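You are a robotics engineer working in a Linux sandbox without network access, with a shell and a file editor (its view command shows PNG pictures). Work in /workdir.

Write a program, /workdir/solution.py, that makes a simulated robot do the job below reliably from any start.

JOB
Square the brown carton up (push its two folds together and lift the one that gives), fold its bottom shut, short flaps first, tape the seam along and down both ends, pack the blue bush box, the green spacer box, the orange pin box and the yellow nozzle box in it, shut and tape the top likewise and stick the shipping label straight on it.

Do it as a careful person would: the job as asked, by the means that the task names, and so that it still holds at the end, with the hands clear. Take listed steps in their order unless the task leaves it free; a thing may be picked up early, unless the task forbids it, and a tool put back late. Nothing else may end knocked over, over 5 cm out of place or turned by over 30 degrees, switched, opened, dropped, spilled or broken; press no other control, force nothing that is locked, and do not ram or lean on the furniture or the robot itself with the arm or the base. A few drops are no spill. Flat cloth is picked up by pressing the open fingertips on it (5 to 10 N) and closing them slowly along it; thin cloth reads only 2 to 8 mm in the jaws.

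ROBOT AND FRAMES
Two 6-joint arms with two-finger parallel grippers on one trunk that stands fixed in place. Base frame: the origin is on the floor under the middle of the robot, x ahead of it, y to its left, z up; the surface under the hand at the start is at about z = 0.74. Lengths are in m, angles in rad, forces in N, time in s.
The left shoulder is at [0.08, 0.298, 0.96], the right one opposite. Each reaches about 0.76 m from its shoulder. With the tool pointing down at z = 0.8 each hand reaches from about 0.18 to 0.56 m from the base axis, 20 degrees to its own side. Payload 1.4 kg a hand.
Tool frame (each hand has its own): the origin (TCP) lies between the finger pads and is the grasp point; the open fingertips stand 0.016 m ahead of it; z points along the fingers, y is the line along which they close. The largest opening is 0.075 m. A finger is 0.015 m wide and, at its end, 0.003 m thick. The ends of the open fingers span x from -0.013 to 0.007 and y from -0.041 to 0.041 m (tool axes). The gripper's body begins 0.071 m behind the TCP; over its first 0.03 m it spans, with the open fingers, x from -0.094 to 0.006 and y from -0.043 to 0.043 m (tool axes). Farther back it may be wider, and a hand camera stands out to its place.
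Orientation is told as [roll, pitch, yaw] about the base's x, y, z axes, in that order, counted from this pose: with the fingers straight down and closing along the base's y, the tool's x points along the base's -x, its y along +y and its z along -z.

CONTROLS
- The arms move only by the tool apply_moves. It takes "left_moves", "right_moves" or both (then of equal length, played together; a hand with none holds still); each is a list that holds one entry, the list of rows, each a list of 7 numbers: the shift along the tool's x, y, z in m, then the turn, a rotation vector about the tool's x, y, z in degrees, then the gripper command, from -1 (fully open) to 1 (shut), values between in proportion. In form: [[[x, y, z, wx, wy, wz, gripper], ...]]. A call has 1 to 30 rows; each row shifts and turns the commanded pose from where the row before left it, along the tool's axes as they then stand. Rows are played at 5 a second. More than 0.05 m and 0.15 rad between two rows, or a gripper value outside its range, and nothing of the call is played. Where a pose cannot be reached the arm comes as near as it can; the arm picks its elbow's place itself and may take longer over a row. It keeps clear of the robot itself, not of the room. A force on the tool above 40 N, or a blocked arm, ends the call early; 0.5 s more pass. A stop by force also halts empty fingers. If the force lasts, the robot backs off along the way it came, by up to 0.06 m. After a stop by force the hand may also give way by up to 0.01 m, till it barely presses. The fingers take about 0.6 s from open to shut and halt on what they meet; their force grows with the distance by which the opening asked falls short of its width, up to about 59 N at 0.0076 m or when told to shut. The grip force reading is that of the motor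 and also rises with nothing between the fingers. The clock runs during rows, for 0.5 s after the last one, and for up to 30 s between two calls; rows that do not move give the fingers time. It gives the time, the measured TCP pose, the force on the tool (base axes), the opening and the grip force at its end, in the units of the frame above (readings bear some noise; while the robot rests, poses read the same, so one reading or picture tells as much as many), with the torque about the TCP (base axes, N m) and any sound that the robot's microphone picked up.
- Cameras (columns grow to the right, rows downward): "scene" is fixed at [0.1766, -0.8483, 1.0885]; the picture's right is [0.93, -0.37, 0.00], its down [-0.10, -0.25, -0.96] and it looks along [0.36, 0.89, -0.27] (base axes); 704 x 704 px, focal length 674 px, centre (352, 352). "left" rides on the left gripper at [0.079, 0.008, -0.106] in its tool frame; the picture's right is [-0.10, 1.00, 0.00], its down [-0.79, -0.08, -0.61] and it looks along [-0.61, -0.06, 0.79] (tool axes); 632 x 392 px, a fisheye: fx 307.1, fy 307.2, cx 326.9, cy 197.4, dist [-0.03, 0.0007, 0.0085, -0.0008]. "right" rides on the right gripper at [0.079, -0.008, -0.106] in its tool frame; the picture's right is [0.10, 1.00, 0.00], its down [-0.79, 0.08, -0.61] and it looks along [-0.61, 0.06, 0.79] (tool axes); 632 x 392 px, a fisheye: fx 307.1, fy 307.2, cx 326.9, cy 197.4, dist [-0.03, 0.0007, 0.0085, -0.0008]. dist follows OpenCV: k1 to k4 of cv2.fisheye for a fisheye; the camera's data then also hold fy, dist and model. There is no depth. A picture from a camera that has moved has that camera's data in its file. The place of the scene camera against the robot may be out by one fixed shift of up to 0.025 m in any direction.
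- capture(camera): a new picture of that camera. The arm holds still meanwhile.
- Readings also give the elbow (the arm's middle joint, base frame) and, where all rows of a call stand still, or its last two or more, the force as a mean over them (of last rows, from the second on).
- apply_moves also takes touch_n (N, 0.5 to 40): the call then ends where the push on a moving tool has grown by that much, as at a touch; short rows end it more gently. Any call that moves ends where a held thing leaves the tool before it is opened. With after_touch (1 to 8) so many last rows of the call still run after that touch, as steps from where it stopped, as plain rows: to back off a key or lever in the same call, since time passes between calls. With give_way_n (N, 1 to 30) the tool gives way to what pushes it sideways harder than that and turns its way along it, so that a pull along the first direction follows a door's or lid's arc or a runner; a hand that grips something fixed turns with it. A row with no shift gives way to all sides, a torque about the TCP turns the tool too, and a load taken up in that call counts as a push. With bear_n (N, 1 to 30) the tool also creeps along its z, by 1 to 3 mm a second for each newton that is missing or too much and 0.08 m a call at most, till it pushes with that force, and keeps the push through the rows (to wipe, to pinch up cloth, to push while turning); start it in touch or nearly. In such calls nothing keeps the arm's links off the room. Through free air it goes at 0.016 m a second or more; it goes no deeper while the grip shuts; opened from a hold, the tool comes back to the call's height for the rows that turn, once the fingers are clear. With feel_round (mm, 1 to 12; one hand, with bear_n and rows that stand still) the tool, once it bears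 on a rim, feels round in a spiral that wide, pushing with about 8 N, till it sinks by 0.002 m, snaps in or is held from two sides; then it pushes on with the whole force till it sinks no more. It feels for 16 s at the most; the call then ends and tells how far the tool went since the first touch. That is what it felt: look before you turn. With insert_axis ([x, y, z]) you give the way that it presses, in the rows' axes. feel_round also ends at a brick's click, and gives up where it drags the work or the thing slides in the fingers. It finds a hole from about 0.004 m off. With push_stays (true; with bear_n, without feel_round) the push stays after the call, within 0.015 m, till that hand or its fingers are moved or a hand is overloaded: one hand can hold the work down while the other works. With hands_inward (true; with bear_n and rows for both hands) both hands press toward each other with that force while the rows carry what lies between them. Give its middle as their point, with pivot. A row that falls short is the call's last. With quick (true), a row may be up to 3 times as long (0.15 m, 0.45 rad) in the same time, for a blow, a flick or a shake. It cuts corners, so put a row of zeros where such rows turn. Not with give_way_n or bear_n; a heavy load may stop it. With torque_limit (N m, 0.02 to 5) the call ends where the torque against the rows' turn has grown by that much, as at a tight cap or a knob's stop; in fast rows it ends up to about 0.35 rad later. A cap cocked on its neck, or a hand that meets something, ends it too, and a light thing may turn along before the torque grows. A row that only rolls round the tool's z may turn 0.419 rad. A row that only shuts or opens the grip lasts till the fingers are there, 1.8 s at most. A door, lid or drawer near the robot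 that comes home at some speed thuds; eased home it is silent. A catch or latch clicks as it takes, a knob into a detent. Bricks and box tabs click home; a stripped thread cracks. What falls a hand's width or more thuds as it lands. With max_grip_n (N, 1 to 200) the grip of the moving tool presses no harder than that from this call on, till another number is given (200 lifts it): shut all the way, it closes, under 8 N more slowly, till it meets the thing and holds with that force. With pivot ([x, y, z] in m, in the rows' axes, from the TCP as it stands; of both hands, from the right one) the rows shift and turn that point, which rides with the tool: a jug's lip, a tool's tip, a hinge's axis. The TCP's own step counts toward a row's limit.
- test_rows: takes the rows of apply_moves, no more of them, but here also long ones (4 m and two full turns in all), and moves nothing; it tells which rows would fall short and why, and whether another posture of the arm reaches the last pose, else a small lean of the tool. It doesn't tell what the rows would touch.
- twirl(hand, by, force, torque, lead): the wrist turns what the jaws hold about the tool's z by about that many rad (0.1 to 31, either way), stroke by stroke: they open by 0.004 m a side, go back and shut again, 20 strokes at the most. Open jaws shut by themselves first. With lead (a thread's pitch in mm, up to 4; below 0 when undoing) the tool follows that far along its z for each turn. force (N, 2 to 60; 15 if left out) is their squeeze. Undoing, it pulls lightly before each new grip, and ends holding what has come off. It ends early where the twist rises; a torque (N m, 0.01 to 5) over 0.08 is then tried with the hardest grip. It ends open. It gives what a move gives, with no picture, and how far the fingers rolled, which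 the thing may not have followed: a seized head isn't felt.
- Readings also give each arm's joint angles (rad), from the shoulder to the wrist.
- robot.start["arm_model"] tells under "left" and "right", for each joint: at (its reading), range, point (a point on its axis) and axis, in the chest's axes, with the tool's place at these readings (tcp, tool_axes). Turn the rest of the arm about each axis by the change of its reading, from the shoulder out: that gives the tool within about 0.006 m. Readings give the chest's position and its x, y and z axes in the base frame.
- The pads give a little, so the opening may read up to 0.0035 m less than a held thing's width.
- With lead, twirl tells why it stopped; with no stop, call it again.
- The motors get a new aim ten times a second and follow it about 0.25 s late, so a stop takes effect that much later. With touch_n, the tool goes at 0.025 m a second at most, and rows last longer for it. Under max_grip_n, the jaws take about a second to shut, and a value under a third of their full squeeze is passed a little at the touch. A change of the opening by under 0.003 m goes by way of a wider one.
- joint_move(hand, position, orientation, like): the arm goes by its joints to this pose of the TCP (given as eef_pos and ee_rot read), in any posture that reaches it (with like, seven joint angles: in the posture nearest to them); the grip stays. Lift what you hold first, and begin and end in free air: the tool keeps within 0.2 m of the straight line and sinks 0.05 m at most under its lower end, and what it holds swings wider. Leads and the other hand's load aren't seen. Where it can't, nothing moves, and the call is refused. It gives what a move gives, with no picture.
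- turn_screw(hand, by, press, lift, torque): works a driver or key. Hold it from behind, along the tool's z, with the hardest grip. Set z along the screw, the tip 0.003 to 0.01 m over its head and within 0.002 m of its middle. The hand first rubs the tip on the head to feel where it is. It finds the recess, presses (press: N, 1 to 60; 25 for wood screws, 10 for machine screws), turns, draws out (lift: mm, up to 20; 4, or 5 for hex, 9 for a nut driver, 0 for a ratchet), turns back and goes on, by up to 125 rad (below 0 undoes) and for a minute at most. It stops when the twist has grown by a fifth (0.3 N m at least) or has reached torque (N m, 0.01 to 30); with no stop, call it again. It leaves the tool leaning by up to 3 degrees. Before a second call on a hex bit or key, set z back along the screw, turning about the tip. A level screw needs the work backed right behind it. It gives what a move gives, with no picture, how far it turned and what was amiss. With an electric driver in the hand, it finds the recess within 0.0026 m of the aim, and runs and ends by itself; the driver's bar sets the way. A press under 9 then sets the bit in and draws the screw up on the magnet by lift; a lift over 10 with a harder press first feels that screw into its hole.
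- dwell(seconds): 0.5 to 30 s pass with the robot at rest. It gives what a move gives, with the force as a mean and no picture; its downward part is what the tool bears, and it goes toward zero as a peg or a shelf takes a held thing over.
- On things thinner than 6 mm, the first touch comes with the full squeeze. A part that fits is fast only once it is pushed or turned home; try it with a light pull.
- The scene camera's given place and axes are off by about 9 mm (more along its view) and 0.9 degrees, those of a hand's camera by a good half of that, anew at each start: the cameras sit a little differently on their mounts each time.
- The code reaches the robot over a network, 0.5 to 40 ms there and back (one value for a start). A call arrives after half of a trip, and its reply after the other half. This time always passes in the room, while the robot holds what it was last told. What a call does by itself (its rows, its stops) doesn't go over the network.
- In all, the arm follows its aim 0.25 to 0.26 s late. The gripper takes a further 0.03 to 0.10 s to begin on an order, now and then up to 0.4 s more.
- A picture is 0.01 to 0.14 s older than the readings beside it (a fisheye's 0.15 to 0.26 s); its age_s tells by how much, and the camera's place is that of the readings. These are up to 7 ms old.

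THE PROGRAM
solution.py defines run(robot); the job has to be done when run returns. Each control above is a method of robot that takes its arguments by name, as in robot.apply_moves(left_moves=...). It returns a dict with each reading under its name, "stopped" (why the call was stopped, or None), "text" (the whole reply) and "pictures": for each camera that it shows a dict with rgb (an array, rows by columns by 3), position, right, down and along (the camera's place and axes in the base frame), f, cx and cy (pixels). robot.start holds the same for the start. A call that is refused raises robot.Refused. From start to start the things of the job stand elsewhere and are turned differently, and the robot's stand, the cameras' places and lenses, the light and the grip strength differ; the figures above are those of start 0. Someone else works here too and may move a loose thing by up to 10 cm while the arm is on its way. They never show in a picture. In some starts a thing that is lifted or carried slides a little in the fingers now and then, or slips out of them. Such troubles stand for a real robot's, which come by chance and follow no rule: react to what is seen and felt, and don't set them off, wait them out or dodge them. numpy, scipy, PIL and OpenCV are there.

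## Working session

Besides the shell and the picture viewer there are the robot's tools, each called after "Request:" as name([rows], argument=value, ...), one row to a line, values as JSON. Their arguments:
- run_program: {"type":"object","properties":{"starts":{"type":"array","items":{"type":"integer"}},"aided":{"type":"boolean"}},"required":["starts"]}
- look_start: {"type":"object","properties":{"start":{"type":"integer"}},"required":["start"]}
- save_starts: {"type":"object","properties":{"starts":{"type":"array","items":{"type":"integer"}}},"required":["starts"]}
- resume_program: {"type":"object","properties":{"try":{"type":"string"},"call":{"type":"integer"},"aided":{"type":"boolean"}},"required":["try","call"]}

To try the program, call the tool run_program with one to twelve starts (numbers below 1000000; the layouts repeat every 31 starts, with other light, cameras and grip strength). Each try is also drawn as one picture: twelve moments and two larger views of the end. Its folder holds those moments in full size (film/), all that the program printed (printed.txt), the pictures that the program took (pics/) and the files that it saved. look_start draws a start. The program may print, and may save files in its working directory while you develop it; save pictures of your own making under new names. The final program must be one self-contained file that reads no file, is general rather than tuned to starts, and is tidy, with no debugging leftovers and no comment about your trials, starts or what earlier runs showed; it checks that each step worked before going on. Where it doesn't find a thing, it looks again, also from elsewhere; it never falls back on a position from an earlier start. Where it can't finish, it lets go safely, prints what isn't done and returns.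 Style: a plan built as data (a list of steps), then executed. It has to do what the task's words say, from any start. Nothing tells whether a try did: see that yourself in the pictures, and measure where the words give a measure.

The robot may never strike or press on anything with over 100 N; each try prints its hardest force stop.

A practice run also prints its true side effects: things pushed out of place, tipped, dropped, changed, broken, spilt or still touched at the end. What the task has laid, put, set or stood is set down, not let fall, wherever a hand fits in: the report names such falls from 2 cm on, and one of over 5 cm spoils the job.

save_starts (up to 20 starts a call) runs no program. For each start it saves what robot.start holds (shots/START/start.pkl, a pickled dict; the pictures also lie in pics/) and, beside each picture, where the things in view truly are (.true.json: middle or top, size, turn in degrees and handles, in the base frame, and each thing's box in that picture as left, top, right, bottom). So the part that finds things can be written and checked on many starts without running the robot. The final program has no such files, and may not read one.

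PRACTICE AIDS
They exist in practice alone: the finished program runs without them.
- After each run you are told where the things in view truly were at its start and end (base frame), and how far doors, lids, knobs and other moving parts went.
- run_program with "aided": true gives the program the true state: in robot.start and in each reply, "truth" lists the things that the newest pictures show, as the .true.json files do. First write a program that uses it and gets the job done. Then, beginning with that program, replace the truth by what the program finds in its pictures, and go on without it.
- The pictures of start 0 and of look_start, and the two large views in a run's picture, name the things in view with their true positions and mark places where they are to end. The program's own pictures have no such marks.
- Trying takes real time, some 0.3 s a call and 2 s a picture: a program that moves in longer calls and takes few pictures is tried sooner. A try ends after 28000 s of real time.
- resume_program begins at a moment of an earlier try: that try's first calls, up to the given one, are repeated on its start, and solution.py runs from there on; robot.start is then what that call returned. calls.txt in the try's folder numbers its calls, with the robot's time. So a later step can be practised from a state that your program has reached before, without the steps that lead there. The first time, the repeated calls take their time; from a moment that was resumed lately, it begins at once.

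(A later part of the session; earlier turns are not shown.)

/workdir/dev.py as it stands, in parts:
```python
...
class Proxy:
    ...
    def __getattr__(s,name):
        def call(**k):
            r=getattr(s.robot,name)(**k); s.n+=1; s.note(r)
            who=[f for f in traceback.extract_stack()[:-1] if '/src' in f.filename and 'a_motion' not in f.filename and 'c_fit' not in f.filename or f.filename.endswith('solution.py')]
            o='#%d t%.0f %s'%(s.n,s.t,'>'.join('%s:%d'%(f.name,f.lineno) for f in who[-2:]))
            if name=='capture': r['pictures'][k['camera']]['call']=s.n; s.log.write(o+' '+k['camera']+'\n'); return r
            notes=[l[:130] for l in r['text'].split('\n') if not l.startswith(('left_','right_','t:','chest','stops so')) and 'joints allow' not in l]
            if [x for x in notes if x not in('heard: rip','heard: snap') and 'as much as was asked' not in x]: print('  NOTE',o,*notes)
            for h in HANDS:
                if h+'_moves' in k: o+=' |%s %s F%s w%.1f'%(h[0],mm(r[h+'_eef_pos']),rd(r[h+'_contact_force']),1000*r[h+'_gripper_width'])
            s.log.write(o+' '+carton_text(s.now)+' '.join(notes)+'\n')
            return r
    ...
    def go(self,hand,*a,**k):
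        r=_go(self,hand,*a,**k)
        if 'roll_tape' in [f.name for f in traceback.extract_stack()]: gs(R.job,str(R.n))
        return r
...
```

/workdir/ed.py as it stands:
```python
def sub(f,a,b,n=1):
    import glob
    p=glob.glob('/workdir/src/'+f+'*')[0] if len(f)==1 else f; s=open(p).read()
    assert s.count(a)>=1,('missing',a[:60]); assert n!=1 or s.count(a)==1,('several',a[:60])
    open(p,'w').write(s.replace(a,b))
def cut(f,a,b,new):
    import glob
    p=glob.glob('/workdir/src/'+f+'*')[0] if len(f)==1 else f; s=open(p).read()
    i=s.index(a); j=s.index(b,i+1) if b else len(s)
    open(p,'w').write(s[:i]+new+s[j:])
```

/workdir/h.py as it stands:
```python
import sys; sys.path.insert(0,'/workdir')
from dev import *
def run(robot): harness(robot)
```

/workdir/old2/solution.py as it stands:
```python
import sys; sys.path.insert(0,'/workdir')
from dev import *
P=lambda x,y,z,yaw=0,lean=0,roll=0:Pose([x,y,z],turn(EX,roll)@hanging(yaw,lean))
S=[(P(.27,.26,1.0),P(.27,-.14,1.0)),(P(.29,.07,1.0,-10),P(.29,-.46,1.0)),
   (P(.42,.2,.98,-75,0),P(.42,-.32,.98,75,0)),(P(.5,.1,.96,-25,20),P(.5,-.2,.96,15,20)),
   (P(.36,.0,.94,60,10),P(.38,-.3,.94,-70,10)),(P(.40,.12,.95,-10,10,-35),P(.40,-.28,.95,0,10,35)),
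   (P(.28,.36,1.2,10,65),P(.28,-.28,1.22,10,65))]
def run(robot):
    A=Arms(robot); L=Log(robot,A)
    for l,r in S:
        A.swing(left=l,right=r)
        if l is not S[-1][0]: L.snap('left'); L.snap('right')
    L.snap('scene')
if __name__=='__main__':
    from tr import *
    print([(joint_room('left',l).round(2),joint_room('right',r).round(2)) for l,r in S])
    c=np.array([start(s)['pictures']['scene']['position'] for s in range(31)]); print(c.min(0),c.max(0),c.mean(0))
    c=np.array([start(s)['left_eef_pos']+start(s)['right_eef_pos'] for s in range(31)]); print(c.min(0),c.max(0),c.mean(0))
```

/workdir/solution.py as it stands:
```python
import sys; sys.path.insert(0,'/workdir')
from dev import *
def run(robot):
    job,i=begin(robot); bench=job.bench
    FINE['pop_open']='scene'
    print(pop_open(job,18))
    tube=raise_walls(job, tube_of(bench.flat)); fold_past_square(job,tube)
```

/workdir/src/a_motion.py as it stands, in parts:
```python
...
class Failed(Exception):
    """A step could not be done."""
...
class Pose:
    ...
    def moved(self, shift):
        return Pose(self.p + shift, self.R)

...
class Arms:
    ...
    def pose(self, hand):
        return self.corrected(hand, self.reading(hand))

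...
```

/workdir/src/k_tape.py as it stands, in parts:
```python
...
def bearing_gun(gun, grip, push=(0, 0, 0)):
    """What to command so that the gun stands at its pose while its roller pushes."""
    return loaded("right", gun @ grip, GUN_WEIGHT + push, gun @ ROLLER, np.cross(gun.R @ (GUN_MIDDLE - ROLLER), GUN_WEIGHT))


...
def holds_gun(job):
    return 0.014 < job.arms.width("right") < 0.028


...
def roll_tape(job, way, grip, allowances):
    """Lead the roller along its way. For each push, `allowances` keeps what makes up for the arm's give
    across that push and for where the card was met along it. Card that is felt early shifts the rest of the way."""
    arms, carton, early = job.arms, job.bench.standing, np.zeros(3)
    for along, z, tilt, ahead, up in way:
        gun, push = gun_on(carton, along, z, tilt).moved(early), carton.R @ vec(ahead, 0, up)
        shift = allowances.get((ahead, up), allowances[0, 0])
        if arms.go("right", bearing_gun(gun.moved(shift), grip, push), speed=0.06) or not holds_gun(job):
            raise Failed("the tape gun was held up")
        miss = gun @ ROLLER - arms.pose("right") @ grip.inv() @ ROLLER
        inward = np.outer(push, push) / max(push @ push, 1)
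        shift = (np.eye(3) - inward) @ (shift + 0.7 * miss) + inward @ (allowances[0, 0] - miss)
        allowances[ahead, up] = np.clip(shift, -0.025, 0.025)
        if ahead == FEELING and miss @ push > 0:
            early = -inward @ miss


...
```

```bash
cd /workdir && cat src/m_label.py src/l_pack.py src/h_boxes.py
```

```text
LABEL_BITE, LABEL_GAP = 0.012, 0.03
LABEL_FREE = LABEL[1] - LABEL[0] - LABEL_BITE
LABEL_SPOT = Pose((0, -0.04, 2 * BOARD - 0.001))


def label_grip(roll, skew, across):
    """The fingers on the label's free end, in the label's axes; their pads bend it without twisting it."""
    return fingertip(vec(LABEL[0] + LABEL_BITE, across, 0), turn(EY, 22 + 0.1 * abs(skew)) @ hanging(skew, 90) @ turn(EZ, roll))


def peeling(label, grip):
    """The hand's way to the label, and up and back with it."""
    return [label @ grip.moved(vec(x, 0, z))
            for x, z in ((-0.04, 0.014), (-0.02, 0.004), (0, 0.003), (0.004, 0.03), (0.02, 0.07), (0.02, 0.11), (-0.03, 0.12))]


def laying(spot, grip):
    """The hand's way down with the label, whose far edge comes to rest first."""
    return [spot @ grip.moved(vec(LABEL_FREE * (1 - cos(angle)), 0, LABEL_FREE * sin(angle) + above))
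            for angle, above in ((42, 0.025), (42, 0), (30, 0), (18, 0), (4, 0))]


def on_label(spot, along, across=0.0, above=0.0):
    return spot @ fingertip(vec(along, across, above), hanging(90, 10))


def lookout(carton):
    return watching("right", carton @ LABEL_SPOT.p, carton @ vec(0.09, -0.15, 0.15))[0]


def lying_label(job, views, guess, leeway):
    """Where a flat label lies, its height within about `leeway` of the guess; None where there is none."""
    shape = Shape(lambda v: placed(*v) @ rectangle(*LABEL), [("white", quads(0, 1))],
                  (*guess.p[:2], guess.yaw, guess.p[2]), (*LOOSE, leeway))
    job.sight.fit(views, [shape], (20, 10, 5, 3))
    return placed(*shape.values) if shape.agreement > 0.6 else None


def label_slip(job, views, grip):
    """How the label, which droops from the left hand, has shifted and turned about the fingertips."""
    def slid(v):
        return placed(*v[:3], 0).moved(grip @ TIP) @ Pose(-(grip @ TIP))

    def build(v):
        slopes = np.array([(cos(angle), 0, -sin(angle)) for angle in vec(0.2, 0.75, 1, 1.1) * v[3]])
        spine = np.cumsum(np.vstack([LABEL[0] * EX, slopes * LABEL[1] / 2]), axis=0)
        return grip.inv() @ slid(v) @ np.vstack([spine + y * EY for y in LABEL[2:]])

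    faces = [(i, i + 1, i + 6, i + 5) for i in range(4)]
    shape = Shape(build, [("white", faces)], (0, 0, 0, 30), (0.008, 0.008, 10, 10), "left")
    job.sight.fit(views, [shape], (25, 12, 6, 3))
    return slid(shape.values) if shape.agreement > 0.45 and shape.doubt[2] < 1.5 else Pose()


def choose_label_grip(bench, carton):
    """The margin and the grip with which the left hand can peel the label off and lay it on a carton that stands there."""
    others = bench.obstacles("label", "carton")

    def room(grip):
        ways = ((peeling(bench.feeder.moved(FEEDER[5] * EZ), grip), LABEL_GAP, others + [standing_block(carton, 0, 2 * HALF_SHUT)]),
                (laying(carton @ LABEL_SPOT, grip), 0.0, others))
        return min(margin("left", pose, gap, obstacles) for way, gap, obstacles in ways for pose in way)

    grips = (label_grip(roll, skew, across - 0.0004 * skew) for across in (0, 0.012, -0.012)
             for skew in (0, -15, 15, -30, 30, -45, 45, -60) for roll in (90, -90) if abs(across - 0.0004 * skew) < 0.026)
    return first_good(((room(grip), grip) for grip in grips), 0.015)


def drag_carton(job, goal):
    """Slide the shut carton along with the right hand's fingertips pressed on its top."""
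    arms, bench = job.arms, job.bench
    touch = fingertip(2 * BOARD * EZ, hanging(35, 8))
    job.travel("right", (bench.standing @ touch).moved(0.07 * EZ), OPENING)
    find_carton(job, SHUT)
    start = bench.standing
    arms.go("right", (start @ touch).moved(0.02 * EZ))
    met = start.inv() @ arms.bear("right", start @ touch, -10 * EZ)
    pull = 4 * (goal.p - start.p) / max(start.apart(goal)[0], 0.04) - 10 * EZ
    arms.go("right", *(loaded("right", start.toward(goal, share) @ met, pull) for share in np.linspace(0, 1, 6)),
            loaded("right", goal @ met, -5 * EZ), goal @ met, (goal @ met).moved(0.11 * EZ), speed=0.07, spin=25)
    bench.stand(goal, SHUT)
    find_carton(job, SHUT)


def clear_way_to_label(job):
    """Slide the carton aside, if the left hand needs its room to get at the label."""
    bench = job.bench
    places = [placed(bench.work.p[0], bench.work.p[1] - shift, bench.work.yaw - angle, bench.standing.p[2])
              for angle in (0, 16, 32) for shift in (0.06, 0.1, 0.13, 0.16)]
    for _ in range(3):
        now = choose_label_grip(bench, bench.standing)[0]
        if now > 0.01:
            return
        free = (p for p in places if min(thing.clearance(standing_block(p).rim()) for thing in bench.fixtures()) > 0.03)
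        room, goal = first_good(((choose_label_grip(bench, place.moved(0.025 * EY))[0], place) for place in free), 0.015)
        if room < now + 0.004:
            return
        drag_carton(job, goal)


def take_label(job):
    """Pinch the label's free end and peel it off the feeder; returns how it sits in the left hand."""
    arms, bench = job.arms, job.bench
    for _ in range(5):
        job.go_and_see("left", bench.feeder.p + FEEDER[5] * EZ, 0.26)
        bench.feeder = job.find("feeder", "left", bench.feeder)
        clear_way_to_label(job)
        job.travel("right", lookout(bench.standing).moved(-0.08 * EY), OPENING)
        label, grip = bench.feeder.moved(FEEDER[5] * EZ), choose_label_grip(bench, bench.standing)[1]
        job.travel("left", peeling(label, grip)[-1], LABEL_GAP)
        views = job.sight.look("left")
        shape = feeder_shape((*label.p[:2], label.yaw))
        job.sight.fit(views, [shape])
        if shape.agreement < 0.25 or shape.place.apart(bench.feeder)[0] > 0.02:
            continue
        way = peeling(lying_label(job, views, label, 0.006) or label, grip)
        arms.go("left", way[0], speed=0.12)
        arms.play([{"left": way[1]}, {"left": way[2]}, {"left_gap": 0.0, "rows": 5}], speed=0.06)
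        if arms.width("left") < 0.002:
            arms.go("left", *way[3:], speed=0.05)
            if evidence(job.sight.look("left"), "dark", label @ level_grid((-0.02, 0.05, -0.033, 0.033), 0)).mean() > -0.1:
                return grip
        arms.play([{"left_gap": LABEL_GAP, "rows": 3}, {"left": way[0]}], speed=0.06)
    raise Failed("the label cannot be taken")


def stick_label(job):
    """Lay the label along one top flap, hold it down while the left hand lets go, and press it on all over."""
    arms, bench = job.arms, job.bench
    grip = take_label(job)
    job.travel("left", laying(bench.standing @ LABEL_SPOT, grip)[0].moved(0.02 * EZ))
    arms.play([{"left": laying(bench.standing @ LABEL_SPOT, grip)[0], "right": lookout(bench.standing)}], speed=0.1)
    views = job.sight.look("right", "scene")
    find_carton(job, SHUT, views=views, free=("right",))
    spot = bench.standing @ LABEL_SPOT
    way = laying(spot, label_slip(job, views, grip).inv() @ grip)
    arms.go("left", *way, speed=0.05)
    arms.go("right", on_label(spot, 0.045, 0, 0.03), gap=0.0)
    met = arms.bear("right", on_label(spot, 0.045), -7 * EZ)
    spot = spot.moved(met.p - on_label(spot, 0.045).p)

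    def dab(*at):
        return [on_label(spot, *at, 0.012), *[loaded("right", on_label(spot, *at), -9 * EZ)] * 3, on_label(spot, *at, 0.012)]

    arms.go("right", dab(0.045)[-1], *dab(0.02)[:-1], speed=0.08)
    arms.play([{"left_gap": 0.012, "rows": 3}, {"left": way[-1].moved(spot.R @ vec(-0.03, 0, 0.003)), "speed": 0.03},
               {"left": way[-1].moved(spot.R @ vec(-0.06, 0.04, 0.06))}])
    job.travel("left", resting("left"), OPENING)
    arms.play([{"right": dab(0.02)[-1]}, {"right_gap": 0.049, "rows": 3}])
    arms.go("right", *(pose for at in product((0.02, 0, -0.02), (0, -0.026, 0.026)) for pose in dab(*at)), speed=0.08)
    arms.go("right", lookout(bench.standing), gap=OPENING)
    views = job.sight.look("right", "scene")
    find_carton(job, SHUT, views=views)
    label = lying_label(job, views, bench.standing @ LABEL_SPOT, 0.002)
    if not label or abs(wrap(label.yaw - bench.standing.yaw)) > 5:
        raise Failed("the label does not lie straight on the carton")


def stand_clear(job):
    """Put down what is still held, and take both hands out of the way."""
    arms, bench = job.arms, job.bench
    if bench.gun_home and not bench.gun and holds_gun(job):
        job.travel("right", bearing_gun(gun_frame(bench.gun_taken[0], 0.05), bench.gun_taken[1]))
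        lay_gun(job, *bench.gun_taken)
    for h in HANDS:
        if job.loads[h] is not None and not job.has_lost(h):
            arms.go(h, arms.aim(h).moved((TABLE + 0.03 - arms.aim(h).p[2]) * EZ), touch_n=10)
        job.loads[h] = None
        arms.play([{h + "_gap": min(OPENING, arms.width(h) + 0.015), "rows": 3}])
        job.travel(h, resting(h), OPENING)


FLOOR = TABLE + 0.008
# Side and box underneath: two stacks in the far half leave room to crease the near flap inward.
STACKS = {"blue": (-1, None), "green": (1, None), "orange": (-1, "blue"), "yellow": (1, "green")}


def way_into_carton(bench, name, hold):
    """The hand's way down to the box's place in the carton, leaning over as far as its reach demands."""
    side, below = STACKS[name]
    carton, tip = bench.standing, hold @ TIP
    place = placed(*(carton @ vec(0.066, 0.035 * side, 0))[:2], carton.yaw, FLOOR + (bench.sizes[below][2] if below else 0))
    way = []
    for lift in np.linspace(carton.p[2] + FLAP + 0.04 - place.p[2], 0, 6):
        poses = [place @ fingertip(tip + lift * EZ, turn(EX, 5 * side) @ turn(EY, -more) @ hold.R) for more in range(0, 40, 2)]
        way.append(first_in_reach("left", poses, 0.11))
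    return way


def is_inside(job, name):
    """Look down into the carton: whether the box's colour shows within its opening."""
    carton = job.bench.standing
    job.travel("left", watching("left", carton @ vec(0.03, 0, -0.06), carton @ vec(-0.03, 0.01, 0.15))[0], OPENING)
    view, = job.sight.look("left")
    opening = view.paint([carton @ rectangle(*box_area((LONG, SHORT)))])
    return np.sum(opening & view.mask(name) & ~view.hidden) > 150


def pack(job, name):
    bench = job.bench
    for _ in range(8):
        job.travel("right", watching("right", bench.standing.p, bench.standing @ vec(0, -0.2, 0.18))[0], OPENING)
        grasp = next(bench.grasps("left", name, bench.boxes[name], PACKING_WAYS, bench.obstacles(name)), None)
        if not grasp:
            if not shift_a_box(job, [name]) and not shift_a_box(job, list(bench.boxes)):
                break
        elif take_box(job, "left", name, grasp):
            job.travel("left", way_into_carton(bench, name, grasp[2])[0])
            if holds_box(job, "left", name):
                find_carton(job, free=("right",))
            set_box(job, "left", name, way_into_carton(bench, name, grasp[2]))
            last_held = job.arms.pose("left").p
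            if is_inside(job, name):
                return
            find_fallen(job, "left", name, grasp[0].p, last_held)
    raise Failed(f"the {name} box cannot be packed")


BOX_GRIP = 25


def box_balls(size):
    """Balls that fill a box, about the middle of its underside."""
    radius = min(size[1:]) / 2
    x, y = size[0] / 2 - 0.7 * radius, size[1] / 2 - 0.7 * radius
    return np.array([(a * x, b * y, radius, radius) for a in (-1, 0, 1) for b in (-1, 1)])


def holds_box(job, hand, name):
    return -0.007 < job.arms.width(hand) - job.bench.sizes[name][1] < 0.011


def spot_tumbled(job, name, views, near):
    """The shape of a box that may lie on any of its sides, or None."""
    bench, (a, b, c) = job.bench, BOXES[name]
    found = []
    for form in (((a, b, c), True), ((a, b, c), False), ((a, c, b), False), ((b, c, a), False)):
        bench.sizes[name], bench.label_up[name] = form
        shape = job.spot(name, views, near, 0.25)
        found.append((shape.agreement + 0.05 * form[1] if shape else 0, form, shape))
    agreement, (bench.sizes[name], bench.label_up[name]), shape = max(found, key=lambda entry: entry[0])
    return shape if agreement > 0.5 else None


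def find_fallen(job, hand, name, taken, missed):
    """Look for a box that has slipped out of the fingers between where it was taken and where it was missed."""
    for count, share in enumerate((0.5, 0, 1, 0.5, 0.5)):
        near = placed(*(taken + share * (missed - taken))[:2], 0)
        job.go_and_see(hand, near.p, 0.28 + 0.03 * count, elsewhere=count > 0)
        views = job.sight.look(hand)
        shape = spot_tumbled(job, name, views, near)
        if shape:
            job.go_and_see(hand, shape.place.p, 0.27, elsewhere=True)
            shape = spot_tumbled(job, name, views + job.sight.look(hand), shape.place)
        if shape:
            job.bench.boxes[name] = shape.place
            return
    raise Failed(f"the {name} box has slipped out and is not to be seen")


def take_box(job, hand, name, grasp):
    """Grip and lift the box; False where it has been moved meanwhile or does not stay in the fingers."""
    arms, bench = job.arms, job.bench
    pose, gap, hold = grasp
    planned = bench.boxes[name]
    job.travel(hand, backed_off(pose, 0.07), gap)
    seen = job.find(name, hand, planned)
    bench.boxes[name] = seen = placed(*seen.p[:2], planned.yaw + wrap(seen.yaw - planned.yaw, 180), seen.p[2])
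    shift, angle = planned.apart(seen)
    if shift > 0.012 or angle > 0.14 or arms.aim(hand).apart(pose)[0] > 0.08:
        return False
    pose = seen @ planned.inv() @ pose
    if not arms.go(hand, backed_off(pose, 0.04), pose, speed=0.1):
        arms.play([{hand + "_gap": 0.0}], max_grip_n=BOX_GRIP)
    if holds_box(job, hand, name):
        arms.go(hand, pose.moved(0.012 * EZ), backed_off(pose, 0.03).moved(0.012 * EZ), speed=0.1)
    if not holds_box(job, hand, name):
        arms.play([{hand + "_gap": gap, "rows": 3}, {hand: backed_off(pose, 0.07)}])
        return False
    job.loads[hand] = carried(hold.inv(), box_balls(bench.sizes[name]))
    del bench.boxes[name]
    return True


def set_box(job, hand, name, way):
    """Carry the held box through the given poses to its place and let go; False where it slips out."""
    arms, bench = job.arms, job.bench
    moves = (partial(job.travel, hand, way[0]),
             partial(arms.go, hand, *way[1:-1], way[-1].moved(0.016 * EZ), speed=0.1),
             partial(arms.go, hand, way[-1].moved(-0.004 * EZ), touch_n=10))
    for move in moves:
        if holds_box(job, hand, name):
            move()
    arrived = holds_box(job, hand, name)
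    job.loads[hand] = None
    arms.play([{hand + "_gap": bench.sizes[name][1] + 0.014, "rows": 3}] + [{hand: pose} for pose in way[-2::-1]] * arrived,
              speed=0.12, max_grip_n=200)
    return arrived


def shift_a_box(job, names):
    """Move one of the named boxes to a better place; False where there is no way to."""
    bench = job.bench
    routes = ((hand, name, bench.route_for(name, hand)) for hand, name in product(HANDS, names))
    hand, name, route = next((found for found in routes if found[2]), (None, None, None))
    if not route:
        return False
    grasp, place = route
    job.travel(HANDS[hand == "left"], resting(HANDS[hand == "left"]))
    if take_box(job, hand, name, grasp):
        if set_box(job, hand, name, [backed_off(place @ grasp[2], d) for d in (0.055, 0)]):
            bench.boxes[name] = place
        else:
            find_fallen(job, hand, name, grasp[0].p, job.arms.pose(hand).p)
    return True


def make_room(job):
    """Set aside the boxes that lie where the carton needs room, or where they could not be taken later."""
    bench = job.bench
    for _ in range(16):
        if not shift_a_box(job, [name for name, place in bench.boxes.items()
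                                 if bench.in_the_way(name, place) or not bench.handy(name, place)]):
            break
    if any(bench.in_the_way(name, place, -0.01) for name, place in bench.boxes.items()):
        raise Failed("there is no way to clear the boxes away from the carton")
```

```bash
cd /workdir && cat > e.py <<'EOF'
from ed import *
sub('k','''        if arms.go("right", bearing_gun(gun.moved(shift), grip, push), speed=0.06) or not holds_gun(job):
            raise Failed("the tape gun was held up")
        miss = gun @ ROLLER - arms.pose("right") @ grip.inv() @ ROLLER
''','''        trouble = arms.go("right", bearing_gun(gun.moved(shift), grip, push), speed=0.06)
        miss = gun @ ROLLER - arms.pose("right") @ grip.inv() @ ROLLER
        if not holds_gun(job) or (trouble and np.linalg.norm(miss) > 0.05):
            raise Failed("the tape gun was held up")
''')
sub('dev.py',"print('  NOTE',o,*notes)","s.notes=getattr(s,'__dict__').get('notes',0)+1; s.notes<5 and print('  NOTE',o,' '.join(notes).replace('approached as far as the arm can','').replace('; the commanded pose is now the measured one','')[:120])")
EOF
python3 e.py; cp h.py solution.py
```

```text
(no output)
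```

Request:
run_program(starts=[55,19,17,7,8,9,10,11,12,16], aided=true)

```text
start 55: the program ran to its end; ended at 389 s after 241 calls; force stops 1, the hardest at 40 N; side effects: pk carton back bottom is still touched; pk carton front bottom is still touched; picture: runs/096_start55/film.png
truly, at the start (base frame, m): brown carton middle [0.501, -0.229, 0.742], turned -68.0 degrees; blue bush box middle [0.439, 0.017, 0.759], turned 77.0 degrees; brown carton inside top [0.46, -0.245, 0.828], turned -68.0 degrees; green spacer box middle [0.442, 0.179, 0.757], turned 103.0 degrees; orange pin box middle [0.72, -0.058, 0.755], turned -64.0 degrees; yellow nozzle box middle [0.561, -0.009, 0.758], turned -81.0 degrees; shipping label middle [0.744, 0.086, 0.815], turned -119.0 degrees; brown carton left bottom flap middle [0.405, -0.229, 0.749], turned to 0.0 degrees (shut 90.0, open 0.0); brown carton front bottom flap middle [0.414, -0.263, 0.742], turned to 0.0 degrees (shut 90.0, open 0.0); brown carton left wall middle [0.488, -0.196, 0.749], turned to 2.0 degrees (shut 90.0, open 0.0); brown carton back bottom flap middle [0.477, -0.421, 0.752], turned to 0.0 degrees (shut 90.0, open 0.0); brown carton left top flap middle [0.572, -0.163, 0.749], turned to 0.0 degrees (shut 90.0, open 0.0); brown carton front top flap middle [0.588, -0.194, 0.742], turned to 0.0 degrees (shut 90.0, open 0.0); brown carton back wall middle [0.564, -0.386, 0.752], turned to 178.0 degrees (shut 90.0, open 0.0); brown carton right bottom flap middle [0.494, -0.452, 0.745], turned to -0.0 degrees (shut 90.0, open 0.0); brown carton right wall middle [0.577, -0.419, 0.745], turned to 2.0 degrees (shut 90.0, open 0.0)
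truly, at the end (base frame, m): brown carton middle [0.468, -0.172, 0.876], turned -24.0 degrees; blue bush box middle [0.414, 0.334, 0.759], turned 90.0 degrees; brown carton inside top [0.503, -0.092, 0.921], turned -24.0 degrees; orange pin box middle [0.484, 0.117, 0.755], turned -90.0 degrees; yellow nozzle box middle [0.415, 0.261, 0.758], turned -90.0 degrees; shipping label middle [0.744, 0.086, 0.815], turned -119.0 degrees; brown carton left bottom flap middle [0.433, -0.062, 0.918], turned to 97.3 degrees (shut 90.0, open 0.0); brown carton left wall middle [0.394, -0.044, 0.876], turned to 88.5 degrees (shut 90.0, open 0.0); brown carton front bottom flap middle [0.484, -0.136, 0.947], turned to 62.9 degrees (shut 90.0, open 0.0); brown carton back bottom flap middle [0.526, -0.052, 0.941], turned to 71.2 degrees (shut 90.0, open 0.0); brown carton back wall middle [0.543, -0.015, 0.876], turned to 91.5 degrees (shut 90.0, open 0.0); brown carton left top flap middle [0.394, -0.044, 0.787], turned to 0.0 degrees (shut 90.0, open 0.0); brown carton right bottom flap middle [0.578, -0.124, 0.924], turned to 89.1 degrees (shut 90.0, open 0.0); brown carton front top flap middle [0.469, -0.17, 0.783], turned to 2.7 degrees (shut 90.0, open 0.0); brown carton back top flap middle [0.542, -0.015, 0.783], turned to 0.8 degrees (shut 90.0, open 0.0); brown carton right wall middle [0.617, -0.142, 0.876], turned to 88.5 degrees (shut 90.0, open 0.0)
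truly, parts that move: brown carton left bottom flap turns from 90 (shut) to 0 (open) degrees: 0 at the start, 0 to 162.7 on the way, 97.3 at the end; brown carton front bottom flap turns from 90 (shut) to 0 (open) degrees: 0 at the start, -3.4 to 90.3 on the way, 62.9 at the end; brown carton left wall turns from 90 (shut) to 0 (open) degrees: 2 at the start, 2 to 135 on the way, 88.5 at the end; brown carton back bottom flap turns from 90 (shut) to 0 (open) degrees: 0 at the start, -4.2 to 90.3 on the way, 71.2 at the end; brown carton left top flap turns from 90 (shut) to 0 (open) degrees: 0 at the start, 0 to 0 on the way, 0 at the end; brown carton front top flap turns from 90 (shut) to 0 (open) degrees: 0 at the start, -1.4 to 5.6 on the way, 2.7 at the end; brown carton back wall turns from 90 (shut) to 0 (open) degrees: 178 at the start, 45 to 178 on the way, 91.5 at the end; brown carton right bottom flap turns from 90 (shut) to 0 (open) degrees: -0 at the start, -0 to 96.6 on the way, 89.1 at the end
0#27 1#68 2#97 3#115 4#126 5#219   NOTE #222 t353 shift_gun:100>take_gun:77 stopped in row 6 (right hand): the force on the tool passed its limit at 40 N (the readings are from after the stop); th
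  NOTE #238 t384 lay_strip:147>travel:78 heard: thud stopped in row 21 (right hand): the held thing left the tool
FAILED 6 #241 the tape gun was held up

start 19: the program ran to its end; ended at 756 s after 472 calls; force stops 0; side effects: none; picture: runs/096_start19/film.png
truly, at the start (base frame, m): brown carton middle [0.495, -0.23, 0.742], turned -94.0 degrees; blue bush box middle [0.328, -0.015, 0.759], turned -53.0 degrees; brown carton inside top [0.451, -0.226, 0.828], turned -94.0 degrees; green spacer box middle [0.382, 0.097, 0.757], turned -25.0 degrees; orange pin box middle [0.449, -0.015, 0.755], turned 79.0 degrees; yellow nozzle box middle [0.517, 0.093, 0.758], turned 22.0 degrees; shipping label middle [0.606, 0.015, 0.815], turned -97.0 degrees; brown carton front bottom flap middle [0.402, -0.223, 0.742], turned to 0.0 degrees (shut 90.0, open 0.0); brown carton left bottom flap middle [0.408, -0.188, 0.749], turned to 0.0 degrees (shut 90.0, open 0.0); brown carton back bottom flap middle [0.389, -0.392, 0.752], turned to 0.0 degrees (shut 90.0, open 0.0); brown carton right bottom flap middle [0.39, -0.428, 0.745], turned to -0.0 degrees (shut 90.0, open 0.0); brown carton left wall middle [0.498, -0.195, 0.749], turned to 2.0 degrees (shut 90.0, open 0.0); brown carton back wall middle [0.483, -0.399, 0.752], turned to 178.0 degrees (shut 90.0, open 0.0); brown carton right wall middle [0.48, -0.434, 0.745], turned to 2.0 degrees (shut 90.0, open 0.0); notes bin middle [0.52, 0.265, 0.802], turned -90.0 degrees; brown carton left top flap middle [0.587, -0.201, 0.749], turned to 0.0 degrees (shut 90.0, open 0.0)
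truly, at the end (base frame, m): brown carton middle [0.367, -0.212, 0.792], turned 153.0 degrees; blue bush box middle [0.438, -0.194, 0.766], turned -116.0 degrees; brown carton inside top [0.407, -0.134, 0.748], turned 153.0 degrees; green spacer box middle [0.475, -0.136, 0.764], turned -116.0 degrees; orange pin box middle [0.44, -0.193, 0.8], turned 64.0 degrees; yellow nozzle box middle [0.483, -0.134, 0.799], turned 66.0 degrees; shipping label middle [0.606, 0.015, 0.815], turned -97.0 degrees; brown carton back top flap middle [0.445, -0.055, 0.886], turned to -1.5 degrees (shut 90.0, open 0.0); brown carton right top flap middle [0.298, -0.079, 0.882], turned to 1.2 degrees (shut 90.0, open 0.0); brown carton back wall middle [0.444, -0.056, 0.792], turned to 91.0 degrees (shut 90.0, open 0.0); brown carton front top flap middle [0.367, -0.212, 0.886], turned to -0.6 degrees (shut 90.0, open 0.0); brown carton right wall middle [0.297, -0.078, 0.792], turned to 89.0 degrees (shut 90.0, open 0.0); brown carton left top flap middle [0.514, -0.189, 0.882], turned to 0.0 degrees (shut 90.0, open 0.0); brown carton back bottom flap middle [0.424, -0.094, 0.742], turned to 90.0 degrees (shut 90.0, open 0.0); brown carton right bottom flap middle [0.336, -0.097, 0.745], turned to 89.7 degrees (shut 90.0, open 0.0); brown carton left wall middle [0.514, -0.189, 0.792], turned to 89.0 degrees (shut 90.0, open 0.0)
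truly, parts that move: brown carton front bottom flap turns from 90 (shut) to 0 (open) degrees: 0 at the start, -1.8 to 90.3 on the way, 90 at the end; brown carton left bottom flap turns from 90 (shut) to 0 (open) degrees: 0 at the start, 0 to 163.3 on the way, 89.7 at the end; brown carton back bottom flap turns from 90 (shut) to 0 (open) degrees: 0 at the start, -0.3 to 90.3 on the way, 90 at the end; brown carton right bottom flap turns from 90 (shut) to 0 (open) degrees: -0 at the start, -0 to 103.5 on the way, 89.7 at the end; brown carton left wall turns from 90 (shut) to 0 (open) degrees: 2 at the start, 2 to 135 on the way, 89 at the end; brown carton back wall turns from 90 (shut) to 0 (open) degrees: 178 at the start, 45 to 178 on the way, 91 at the end; brown carton right wall turns from 90 (shut) to 0 (open) degrees: 2 at the start, 2 to 135 on the way, 89 at the end; brown carton left top flap turns from 90 (shut) to 0 (open) degrees: 0 at the start, 0 to 0 on the way, 0 at the end
0#21   NOTE #39 t76 set_box:77>travel:78 stopped in row 1 (left hand): the held thing left the tool
1#55 2#84 3#104 4#115 5#208 6#293 7#333 8#344 9#361 10#378 11#395 12#412 FAILED 13 #472 the carton cannot be brought to its place

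start 17: the program ran to its end; ended at 1062 s after 658 calls; force stops 0; side effects: none; picture: runs/096_start17/film.png
truly, at the start (base frame, m): brown carton middle [0.448, -0.19, 0.742], turned -62.0 degrees; blue bush box middle [0.32, 0.007, 0.759], turned -47.0 degrees; brown carton inside top [0.409, -0.211, 0.828], turned -62.0 degrees; green spacer box middle [0.341, 0.112, 0.757], turned -100.0 degrees; orange pin box middle [0.432, 0.05, 0.755], turned -172.0 degrees; yellow nozzle box middle [0.633, -0.106, 0.758], turned 93.0 degrees; shipping label middle [0.55, 0.047, 0.815], turned -77.0 degrees; brown carton left bottom flap middle [0.352, -0.202, 0.749], turned to 0.0 degrees (shut 90.0, open 0.0); brown carton front bottom flap middle [0.365, -0.235, 0.742], turned to 0.0 degrees (shut 90.0, open 0.0); notes bin middle [0.47, 0.265, 0.802], turned -90.0 degrees; brown carton left wall middle [0.431, -0.159, 0.749], turned to 2.0 degrees (shut 90.0, open 0.0); brown carton back bottom flap middle [0.446, -0.384, 0.752], turned to 0.0 degrees (shut 90.0, open 0.0); brown carton right bottom flap middle [0.466, -0.414, 0.745], turned to -0.0 degrees (shut 90.0, open 0.0); brown carton back wall middle [0.528, -0.34, 0.752], turned to 178.0 degrees (shut 90.0, open 0.0); brown carton left top flap middle [0.511, -0.117, 0.749], turned to 0.0 degrees (shut 90.0, open 0.0); brown carton right wall middle [0.545, -0.371, 0.745], turned to 2.0 degrees (shut 90.0, open 0.0)
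truly, at the end (base frame, m): brown carton middle [0.368, -0.202, 0.792], turned 153.0 degrees; brown carton inside top [0.408, -0.125, 0.748], turned 153.0 degrees; shipping label middle [0.395, -0.148, 0.845], turned -119.0 degrees; brown carton front top flap middle [0.388, -0.164, 0.843], turned to 90.2 degrees (shut 90.0, open 0.0); notes bin middle [0.47, 0.266, 0.802], turned -90.0 degrees; brown carton right top flap middle [0.336, -0.087, 0.836], turned to 94.4 degrees (shut 90.0, open 0.0); brown carton left top flap middle [0.475, -0.16, 0.839], turned to 89.9 degrees (shut 90.0, open 0.0); brown carton back top flap middle [0.423, -0.084, 0.843], turned to 90.1 degrees (shut 90.0, open 0.0); brown carton front bottom flap middle [0.388, -0.164, 0.742], turned to 90.0 degrees (shut 90.0, open 0.0); brown carton right wall middle [0.297, -0.069, 0.792], turned to 88.4 degrees (shut 90.0, open 0.0); brown carton left wall middle [0.514, -0.178, 0.792], turned to 88.4 degrees (shut 90.0, open 0.0); brown carton back wall middle [0.443, -0.045, 0.792], turned to 91.6 degrees (shut 90.0, open 0.0)
truly, parts that move: brown carton left bottom flap turns from 90 (shut) to 0 (open) degrees: 0 at the start, 0 to 158 on the way, 89.7 at the end; brown carton front bottom flap turns from 90 (shut) to 0 (open) degrees: 0 at the start, -2.5 to 90.3 on the way, 90 at the end; brown carton left wall turns from 90 (shut) to 0 (open) degrees: 2 at the start, 2 to 135 on the way, 88.4 at the end; brown carton back bottom flap turns from 90 (shut) to 0 (open) degrees: 0 at the start, -2.3 to 90.3 on the way, 90 at the end; brown carton right bottom flap turns from 90 (shut) to 0 (open) degrees: -0 at the start, -0 to 102.1 on the way, 89.7 at the end; brown carton back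 wall turns from 90 (shut) to 0 (open) degrees: 178 at the start, 45 to 178 on the way, 91.6 at the end; brown carton left top flap turns from 90 (shut) to 0 (open) degrees: 0 at the start, -0.6 to 99.6 on the way, 89.9 at the end; brown carton right wall turns from 90 (shut) to 0 (open) degrees: 2 at the start, 2 to 135 on the way, 88.4 at the end
0#21   NOTE #28 t58 set_box:77>travel:78 heard: thud stopped in row 26 (left hand): the held thing left the tool
  NOTE #58 t118 shift_a_box:95>set_box:80 left hand out of reach, : row 1 (row 1: the arm can't take that pose from this posture; short by 0
1#70 2#108 3#127 4#148 5#241 6#326 7#367 8#378 9#395 10#412 11#429 12#446 13#539 14#615 15#625   NOTE #644 t1024 run:3>stick_label:148 left hand out of reach, : row 1 (row 1: the arm can't take that pose from this posture; short by 0
16#653 17#658 DONE 658 [395 -148 845] [-2 -19 5] [76 114 0] y-2.8 t0 [0.845, 0.845] tip [-324 356 148] w74.6

start 7: the program ran to its end; ended at 1068 s after 710 calls; force stops 0; side effects: none; picture: runs/096_start7/film.png
truly, at the start (base frame, m): blue bush box middle [0.322, -0.009, 0.759], turned -10.0 degrees; brown carton inside top [0.504, -0.165, 0.828], turned -118.0 degrees; green spacer box middle [0.36, 0.123, 0.757], turned -48.0 degrees; orange pin box middle [0.452, -0.003, 0.755], turned 106.0 degrees; yellow nozzle box middle [0.481, 0.092, 0.758], turned 115.0 degrees; shipping label middle [0.642, 0.061, 0.815], turned -103.0 degrees; brown carton back bottom flap middle [0.381, -0.292, 0.752], turned to 0.0 degrees (shut 90.0, open 0.0); brown carton left bottom flap middle [0.48, -0.112, 0.749], turned to 0.0 degrees (shut 90.0, open 0.0); brown carton front bottom flap middle [0.461, -0.142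, 0.742], turned to 0.0 degrees (shut 90.0, open 0.0); brown carton right bottom flap middle [0.369, -0.325, 0.745], turned to -0.0 degrees (shut 90.0, open 0.0); notes bin middle [0.52, 0.265, 0.802], turned -90.0 degrees; brown carton back wall middle [0.464, -0.336, 0.752], turned to 178.0 degrees (shut 90.0, open 0.0); brown carton left wall middle [0.56, -0.154, 0.749], turned to 2.0 degrees (shut 90.0, open 0.0); brown carton right wall middle [0.448, -0.367, 0.745], turned to 2.0 degrees (shut 90.0, open 0.0); label feeder middle [0.667, 0.056, 0.777], turned -103.0 degrees; brown carton back top flap middle [0.548, -0.379, 0.752], turned to 0.0 degrees (shut 90.0, open 0.0)
truly, at the end (base frame, m): brown carton middle [0.382, -0.192, 0.792], turned 155.0 degrees; shipping label middle [0.412, -0.137, 0.845], turned -117.0 degrees; brown carton front top flap middle [0.4, -0.153, 0.843], turned to 90.1 degrees (shut 90.0, open 0.0); brown carton right top flap middle [0.345, -0.078, 0.832], turned to 99.4 degrees (shut 90.0, open 0.0); brown carton left top flap middle [0.487, -0.147, 0.839], turned to 89.9 degrees (shut 90.0, open 0.0); brown carton back top flap middle [0.433, -0.072, 0.843], turned to 90.1 degrees (shut 90.0, open 0.0); brown carton front bottom flap middle [0.4, -0.153, 0.742], turned to 90.0 degrees (shut 90.0, open 0.0); brown carton right wall middle [0.306, -0.061, 0.792], turned to 88.3 degrees (shut 90.0, open 0.0); notes bin middle [0.52, 0.265, 0.802], turned -90.0 degrees; brown carton left wall middle [0.527, -0.164, 0.792], turned to 88.3 degrees (shut 90.0, open 0.0); brown carton back wall middle [0.451, -0.033, 0.792], turned to 91.7 degrees (shut 90.0, open 0.0); red tape gun middle [0.493, -0.624, 0.769], turned 23.0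 degrees
truly, parts that move: brown carton back bottom flap turns from 90 (shut) to 0 (open) degrees: 0 at the start, -0.2 to 90.3 on the way, 90 at the end; brown carton left bottom flap turns from 90 (shut) to 0 (open) degrees: 0 at the start, 0 to 165.8 on the way, 89.7 at the end; brown carton front bottom flap turns from 90 (shut) to 0 (open) degrees: 0 at the start, -2 to 90.3 on the way, 90 at the end; brown carton right bottom flap turns from 90 (shut) to 0 (open) degrees: -0 at the start, -0 to 108 on the way, 89.7 at the end; brown carton back wall turns from 90 (shut) to 0 (open) degrees: 178 at the start, 45 to 178 on the way, 91.7 at the end; brown carton left wall turns from 90 (shut) to 0 (open) degrees: 2 at the start, 2 to 135 on the way, 88.3 at the end; brown carton right wall turns from 90 (shut) to 0 (open) degrees: 2 at the start, 2 to 135 on the way, 88.3 at the end; brown carton back top flap turns from 90 (shut) to 0 (open) degrees: 0 at the start, -5.4 to 90.3 on the way, 90.1 at the end
0#21 1#43 2#72 3#91 4#102 5#305 6#390 7#428 8#439 9#456 10#473 11#490 12#507 13#600 14#676 15#677 16#705 17#710 DONE 710 [412 -137 845] [4 -6 5] [76 114 0] y-0.9 t0 [0.845, 0.845] tip [-324 351 163] w75.0

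start 8: the program ran to its end; ended at 926 s after 601 calls; force stops 0; side effects: none; picture: runs/096_start8/film.png
truly, at the start (base frame, m): brown carton middle [0.429, -0.156, 0.742], turned -88.0 degrees; blue bush box middle [0.325, 0.036, 0.759], turned 89.0 degrees; brown carton inside top [0.385, -0.158, 0.828], turned -88.0 degrees; green spacer box middle [0.316, 0.168, 0.757], turned -171.0 degrees; orange pin box middle [0.476, 0.079, 0.755], turned 73.0 degrees; yellow nozzle box middle [0.469, 0.175, 0.758], turned 50.0 degrees; shipping label middle [0.618, 0.064, 0.815], turned -71.0 degrees; brown carton left bottom flap middle [0.338, -0.125, 0.749], turned to 0.0 degrees (shut 90.0, open 0.0); brown carton front bottom flap middle [0.336, -0.16, 0.742], turned to 0.0 degrees (shut 90.0, open 0.0); brown carton left wall middle [0.428, -0.121, 0.749], turned to 2.0 degrees (shut 90.0, open 0.0); brown carton back bottom flap middle [0.342, -0.33, 0.752], turned to 0.0 degrees (shut 90.0, open 0.0); notes bin middle [0.52, 0.315, 0.802], turned -90.0 degrees; brown carton back wall middle [0.436, -0.326, 0.752], turned to 178.0 degrees (shut 90.0, open 0.0); brown carton right bottom flap middle [0.347, -0.365, 0.745], turned to -0.0 degrees (shut 90.0, open 0.0); brown carton left top flap middle [0.518, -0.118, 0.749], turned to 0.0 degrees (shut 90.0, open 0.0); brown carton front top flap middle [0.523, -0.152, 0.742], turned to 0.0 degrees (shut 90.0, open 0.0)
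truly, at the end (base frame, m): brown carton middle [0.368, -0.189, 0.792], turned 154.0 degrees; shipping label middle [0.396, -0.142, 0.845], turned -117.0 degrees; brown carton front top flap middle [0.387, -0.151, 0.843], turned to 90.2 degrees (shut 90.0, open 0.0); brown carton right top flap middle [0.334, -0.075, 0.834], turned to 97.1 degrees (shut 90.0, open 0.0); brown carton left top flap middle [0.474, -0.146, 0.839], turned to 89.9 degrees (shut 90.0, open 0.0); notes bin middle [0.52, 0.315, 0.802], turned -90.0 degrees; brown carton back top flap middle [0.421, -0.07, 0.843], turned to 90.1 degrees (shut 90.0, open 0.0); brown carton front bottom flap middle [0.387, -0.151, 0.742], turned to 90.0 degrees (shut 90.0, open 0.0); brown carton right wall middle [0.295, -0.057, 0.792], turned to 88.3 degrees (shut 90.0, open 0.0); brown carton left wall middle [0.514, -0.164, 0.792], turned to 88.3 degrees (shut 90.0, open 0.0); red tape gun middle [0.474, -0.544, 0.769], turned 30.0 degrees; brown carton back wall middle [0.44, -0.032, 0.792], turned to 91.7 degrees (shut 90.0, open 0.0)
truly, parts that move: brown carton left bottom flap turns from 90 (shut) to 0 (open) degrees: 0 at the start, 0 to 160.6 on the way, 89.7 at the end; brown carton front bottom flap turns from 90 (shut) to 0 (open) degrees: 0 at the start, -2 to 90.3 on the way, 90 at the end; brown carton left wall turns from 90 (shut) to 0 (open) degrees: 2 at the start, 2 to 135 on the way, 88.3 at the end; brown carton back bottom flap turns from 90 (shut) to 0 (open) degrees: 0 at the start, 0 to 90.3 on the way, 90 at the end; brown carton back wall turns from 90 (shut) to 0 (open) degrees: 178 at the start, 45 to 178 on the way, 91.7 at the end; brown carton right bottom flap turns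 from 90 (shut) to 0 (open) degrees: -0 at the start, -0 to 103.3 on the way, 89.7 at the end; brown carton left top flap turns from 90 (shut) to 0 (open) degrees: 0 at the start, 0 to 99.2 on the way, 89.9 at the end; brown carton front top flap turns from 90 (shut) to 0 (open) degrees: 0 at the start, -1.7 to 90.3 on the way, 90.2 at the end
0#21 1#42 2#71 3#90 4#111 5#204 6#280 7#319 8#330 9#347 10#364 11#381 12#398 13#491 14#567 15#568 16#596 17#601 DONE 601 [396 -142 845] [6 -21 5] [76 114 0] y-0.6 t0 [0.845, 0.846] tip [-313 345 152] w74.9

start 9: the program ran to its end; ended at 953 s after 620 calls; force stops 0; side effects: none; picture: runs/096_start9/film.png
truly, at the start (base frame, m): brown carton middle [0.451, -0.119, 0.742], turned -81.0 degrees; blue bush box middle [0.311, 0.112, 0.759], turned -116.0 degrees; brown carton inside top [0.406, -0.126, 0.828], turned -81.0 degrees; green spacer box middle [0.394, 0.206, 0.757], turned -64.0 degrees; orange pin box middle [0.43, 0.096, 0.755], turned 122.0 degrees; yellow nozzle box middle [0.319, 0.304, 0.758], turned 18.0 degrees; shipping label middle [0.656, 0.079, 0.815], turned -89.0 degrees; brown carton left bottom flap middle [0.356, -0.099, 0.749], turned to 0.0 degrees (shut 90.0, open 0.0); brown carton front bottom flap middle [0.358, -0.134, 0.742], turned to 0.0 degrees (shut 90.0, open 0.0); brown carton left wall middle [0.445, -0.085, 0.749], turned to 2.0 degrees (shut 90.0, open 0.0); brown carton back bottom flap middle [0.384, -0.302, 0.752], turned to 0.0 degrees (shut 90.0, open 0.0); brown carton right bottom flap middle [0.393, -0.336, 0.745], turned to -0.0 degrees (shut 90.0, open 0.0); brown carton back wall middle [0.477, -0.287, 0.752], turned to 178.0 degrees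 (shut 90.0, open 0.0); notes bin middle [0.52, 0.365, 0.802], turned -90.0 degrees; brown carton left top flap middle [0.534, -0.071, 0.749], turned to 0.0 degrees (shut 90.0, open 0.0); brown carton right wall middle [0.482, -0.322, 0.745], turned to 2.0 degrees (shut 90.0, open 0.0)
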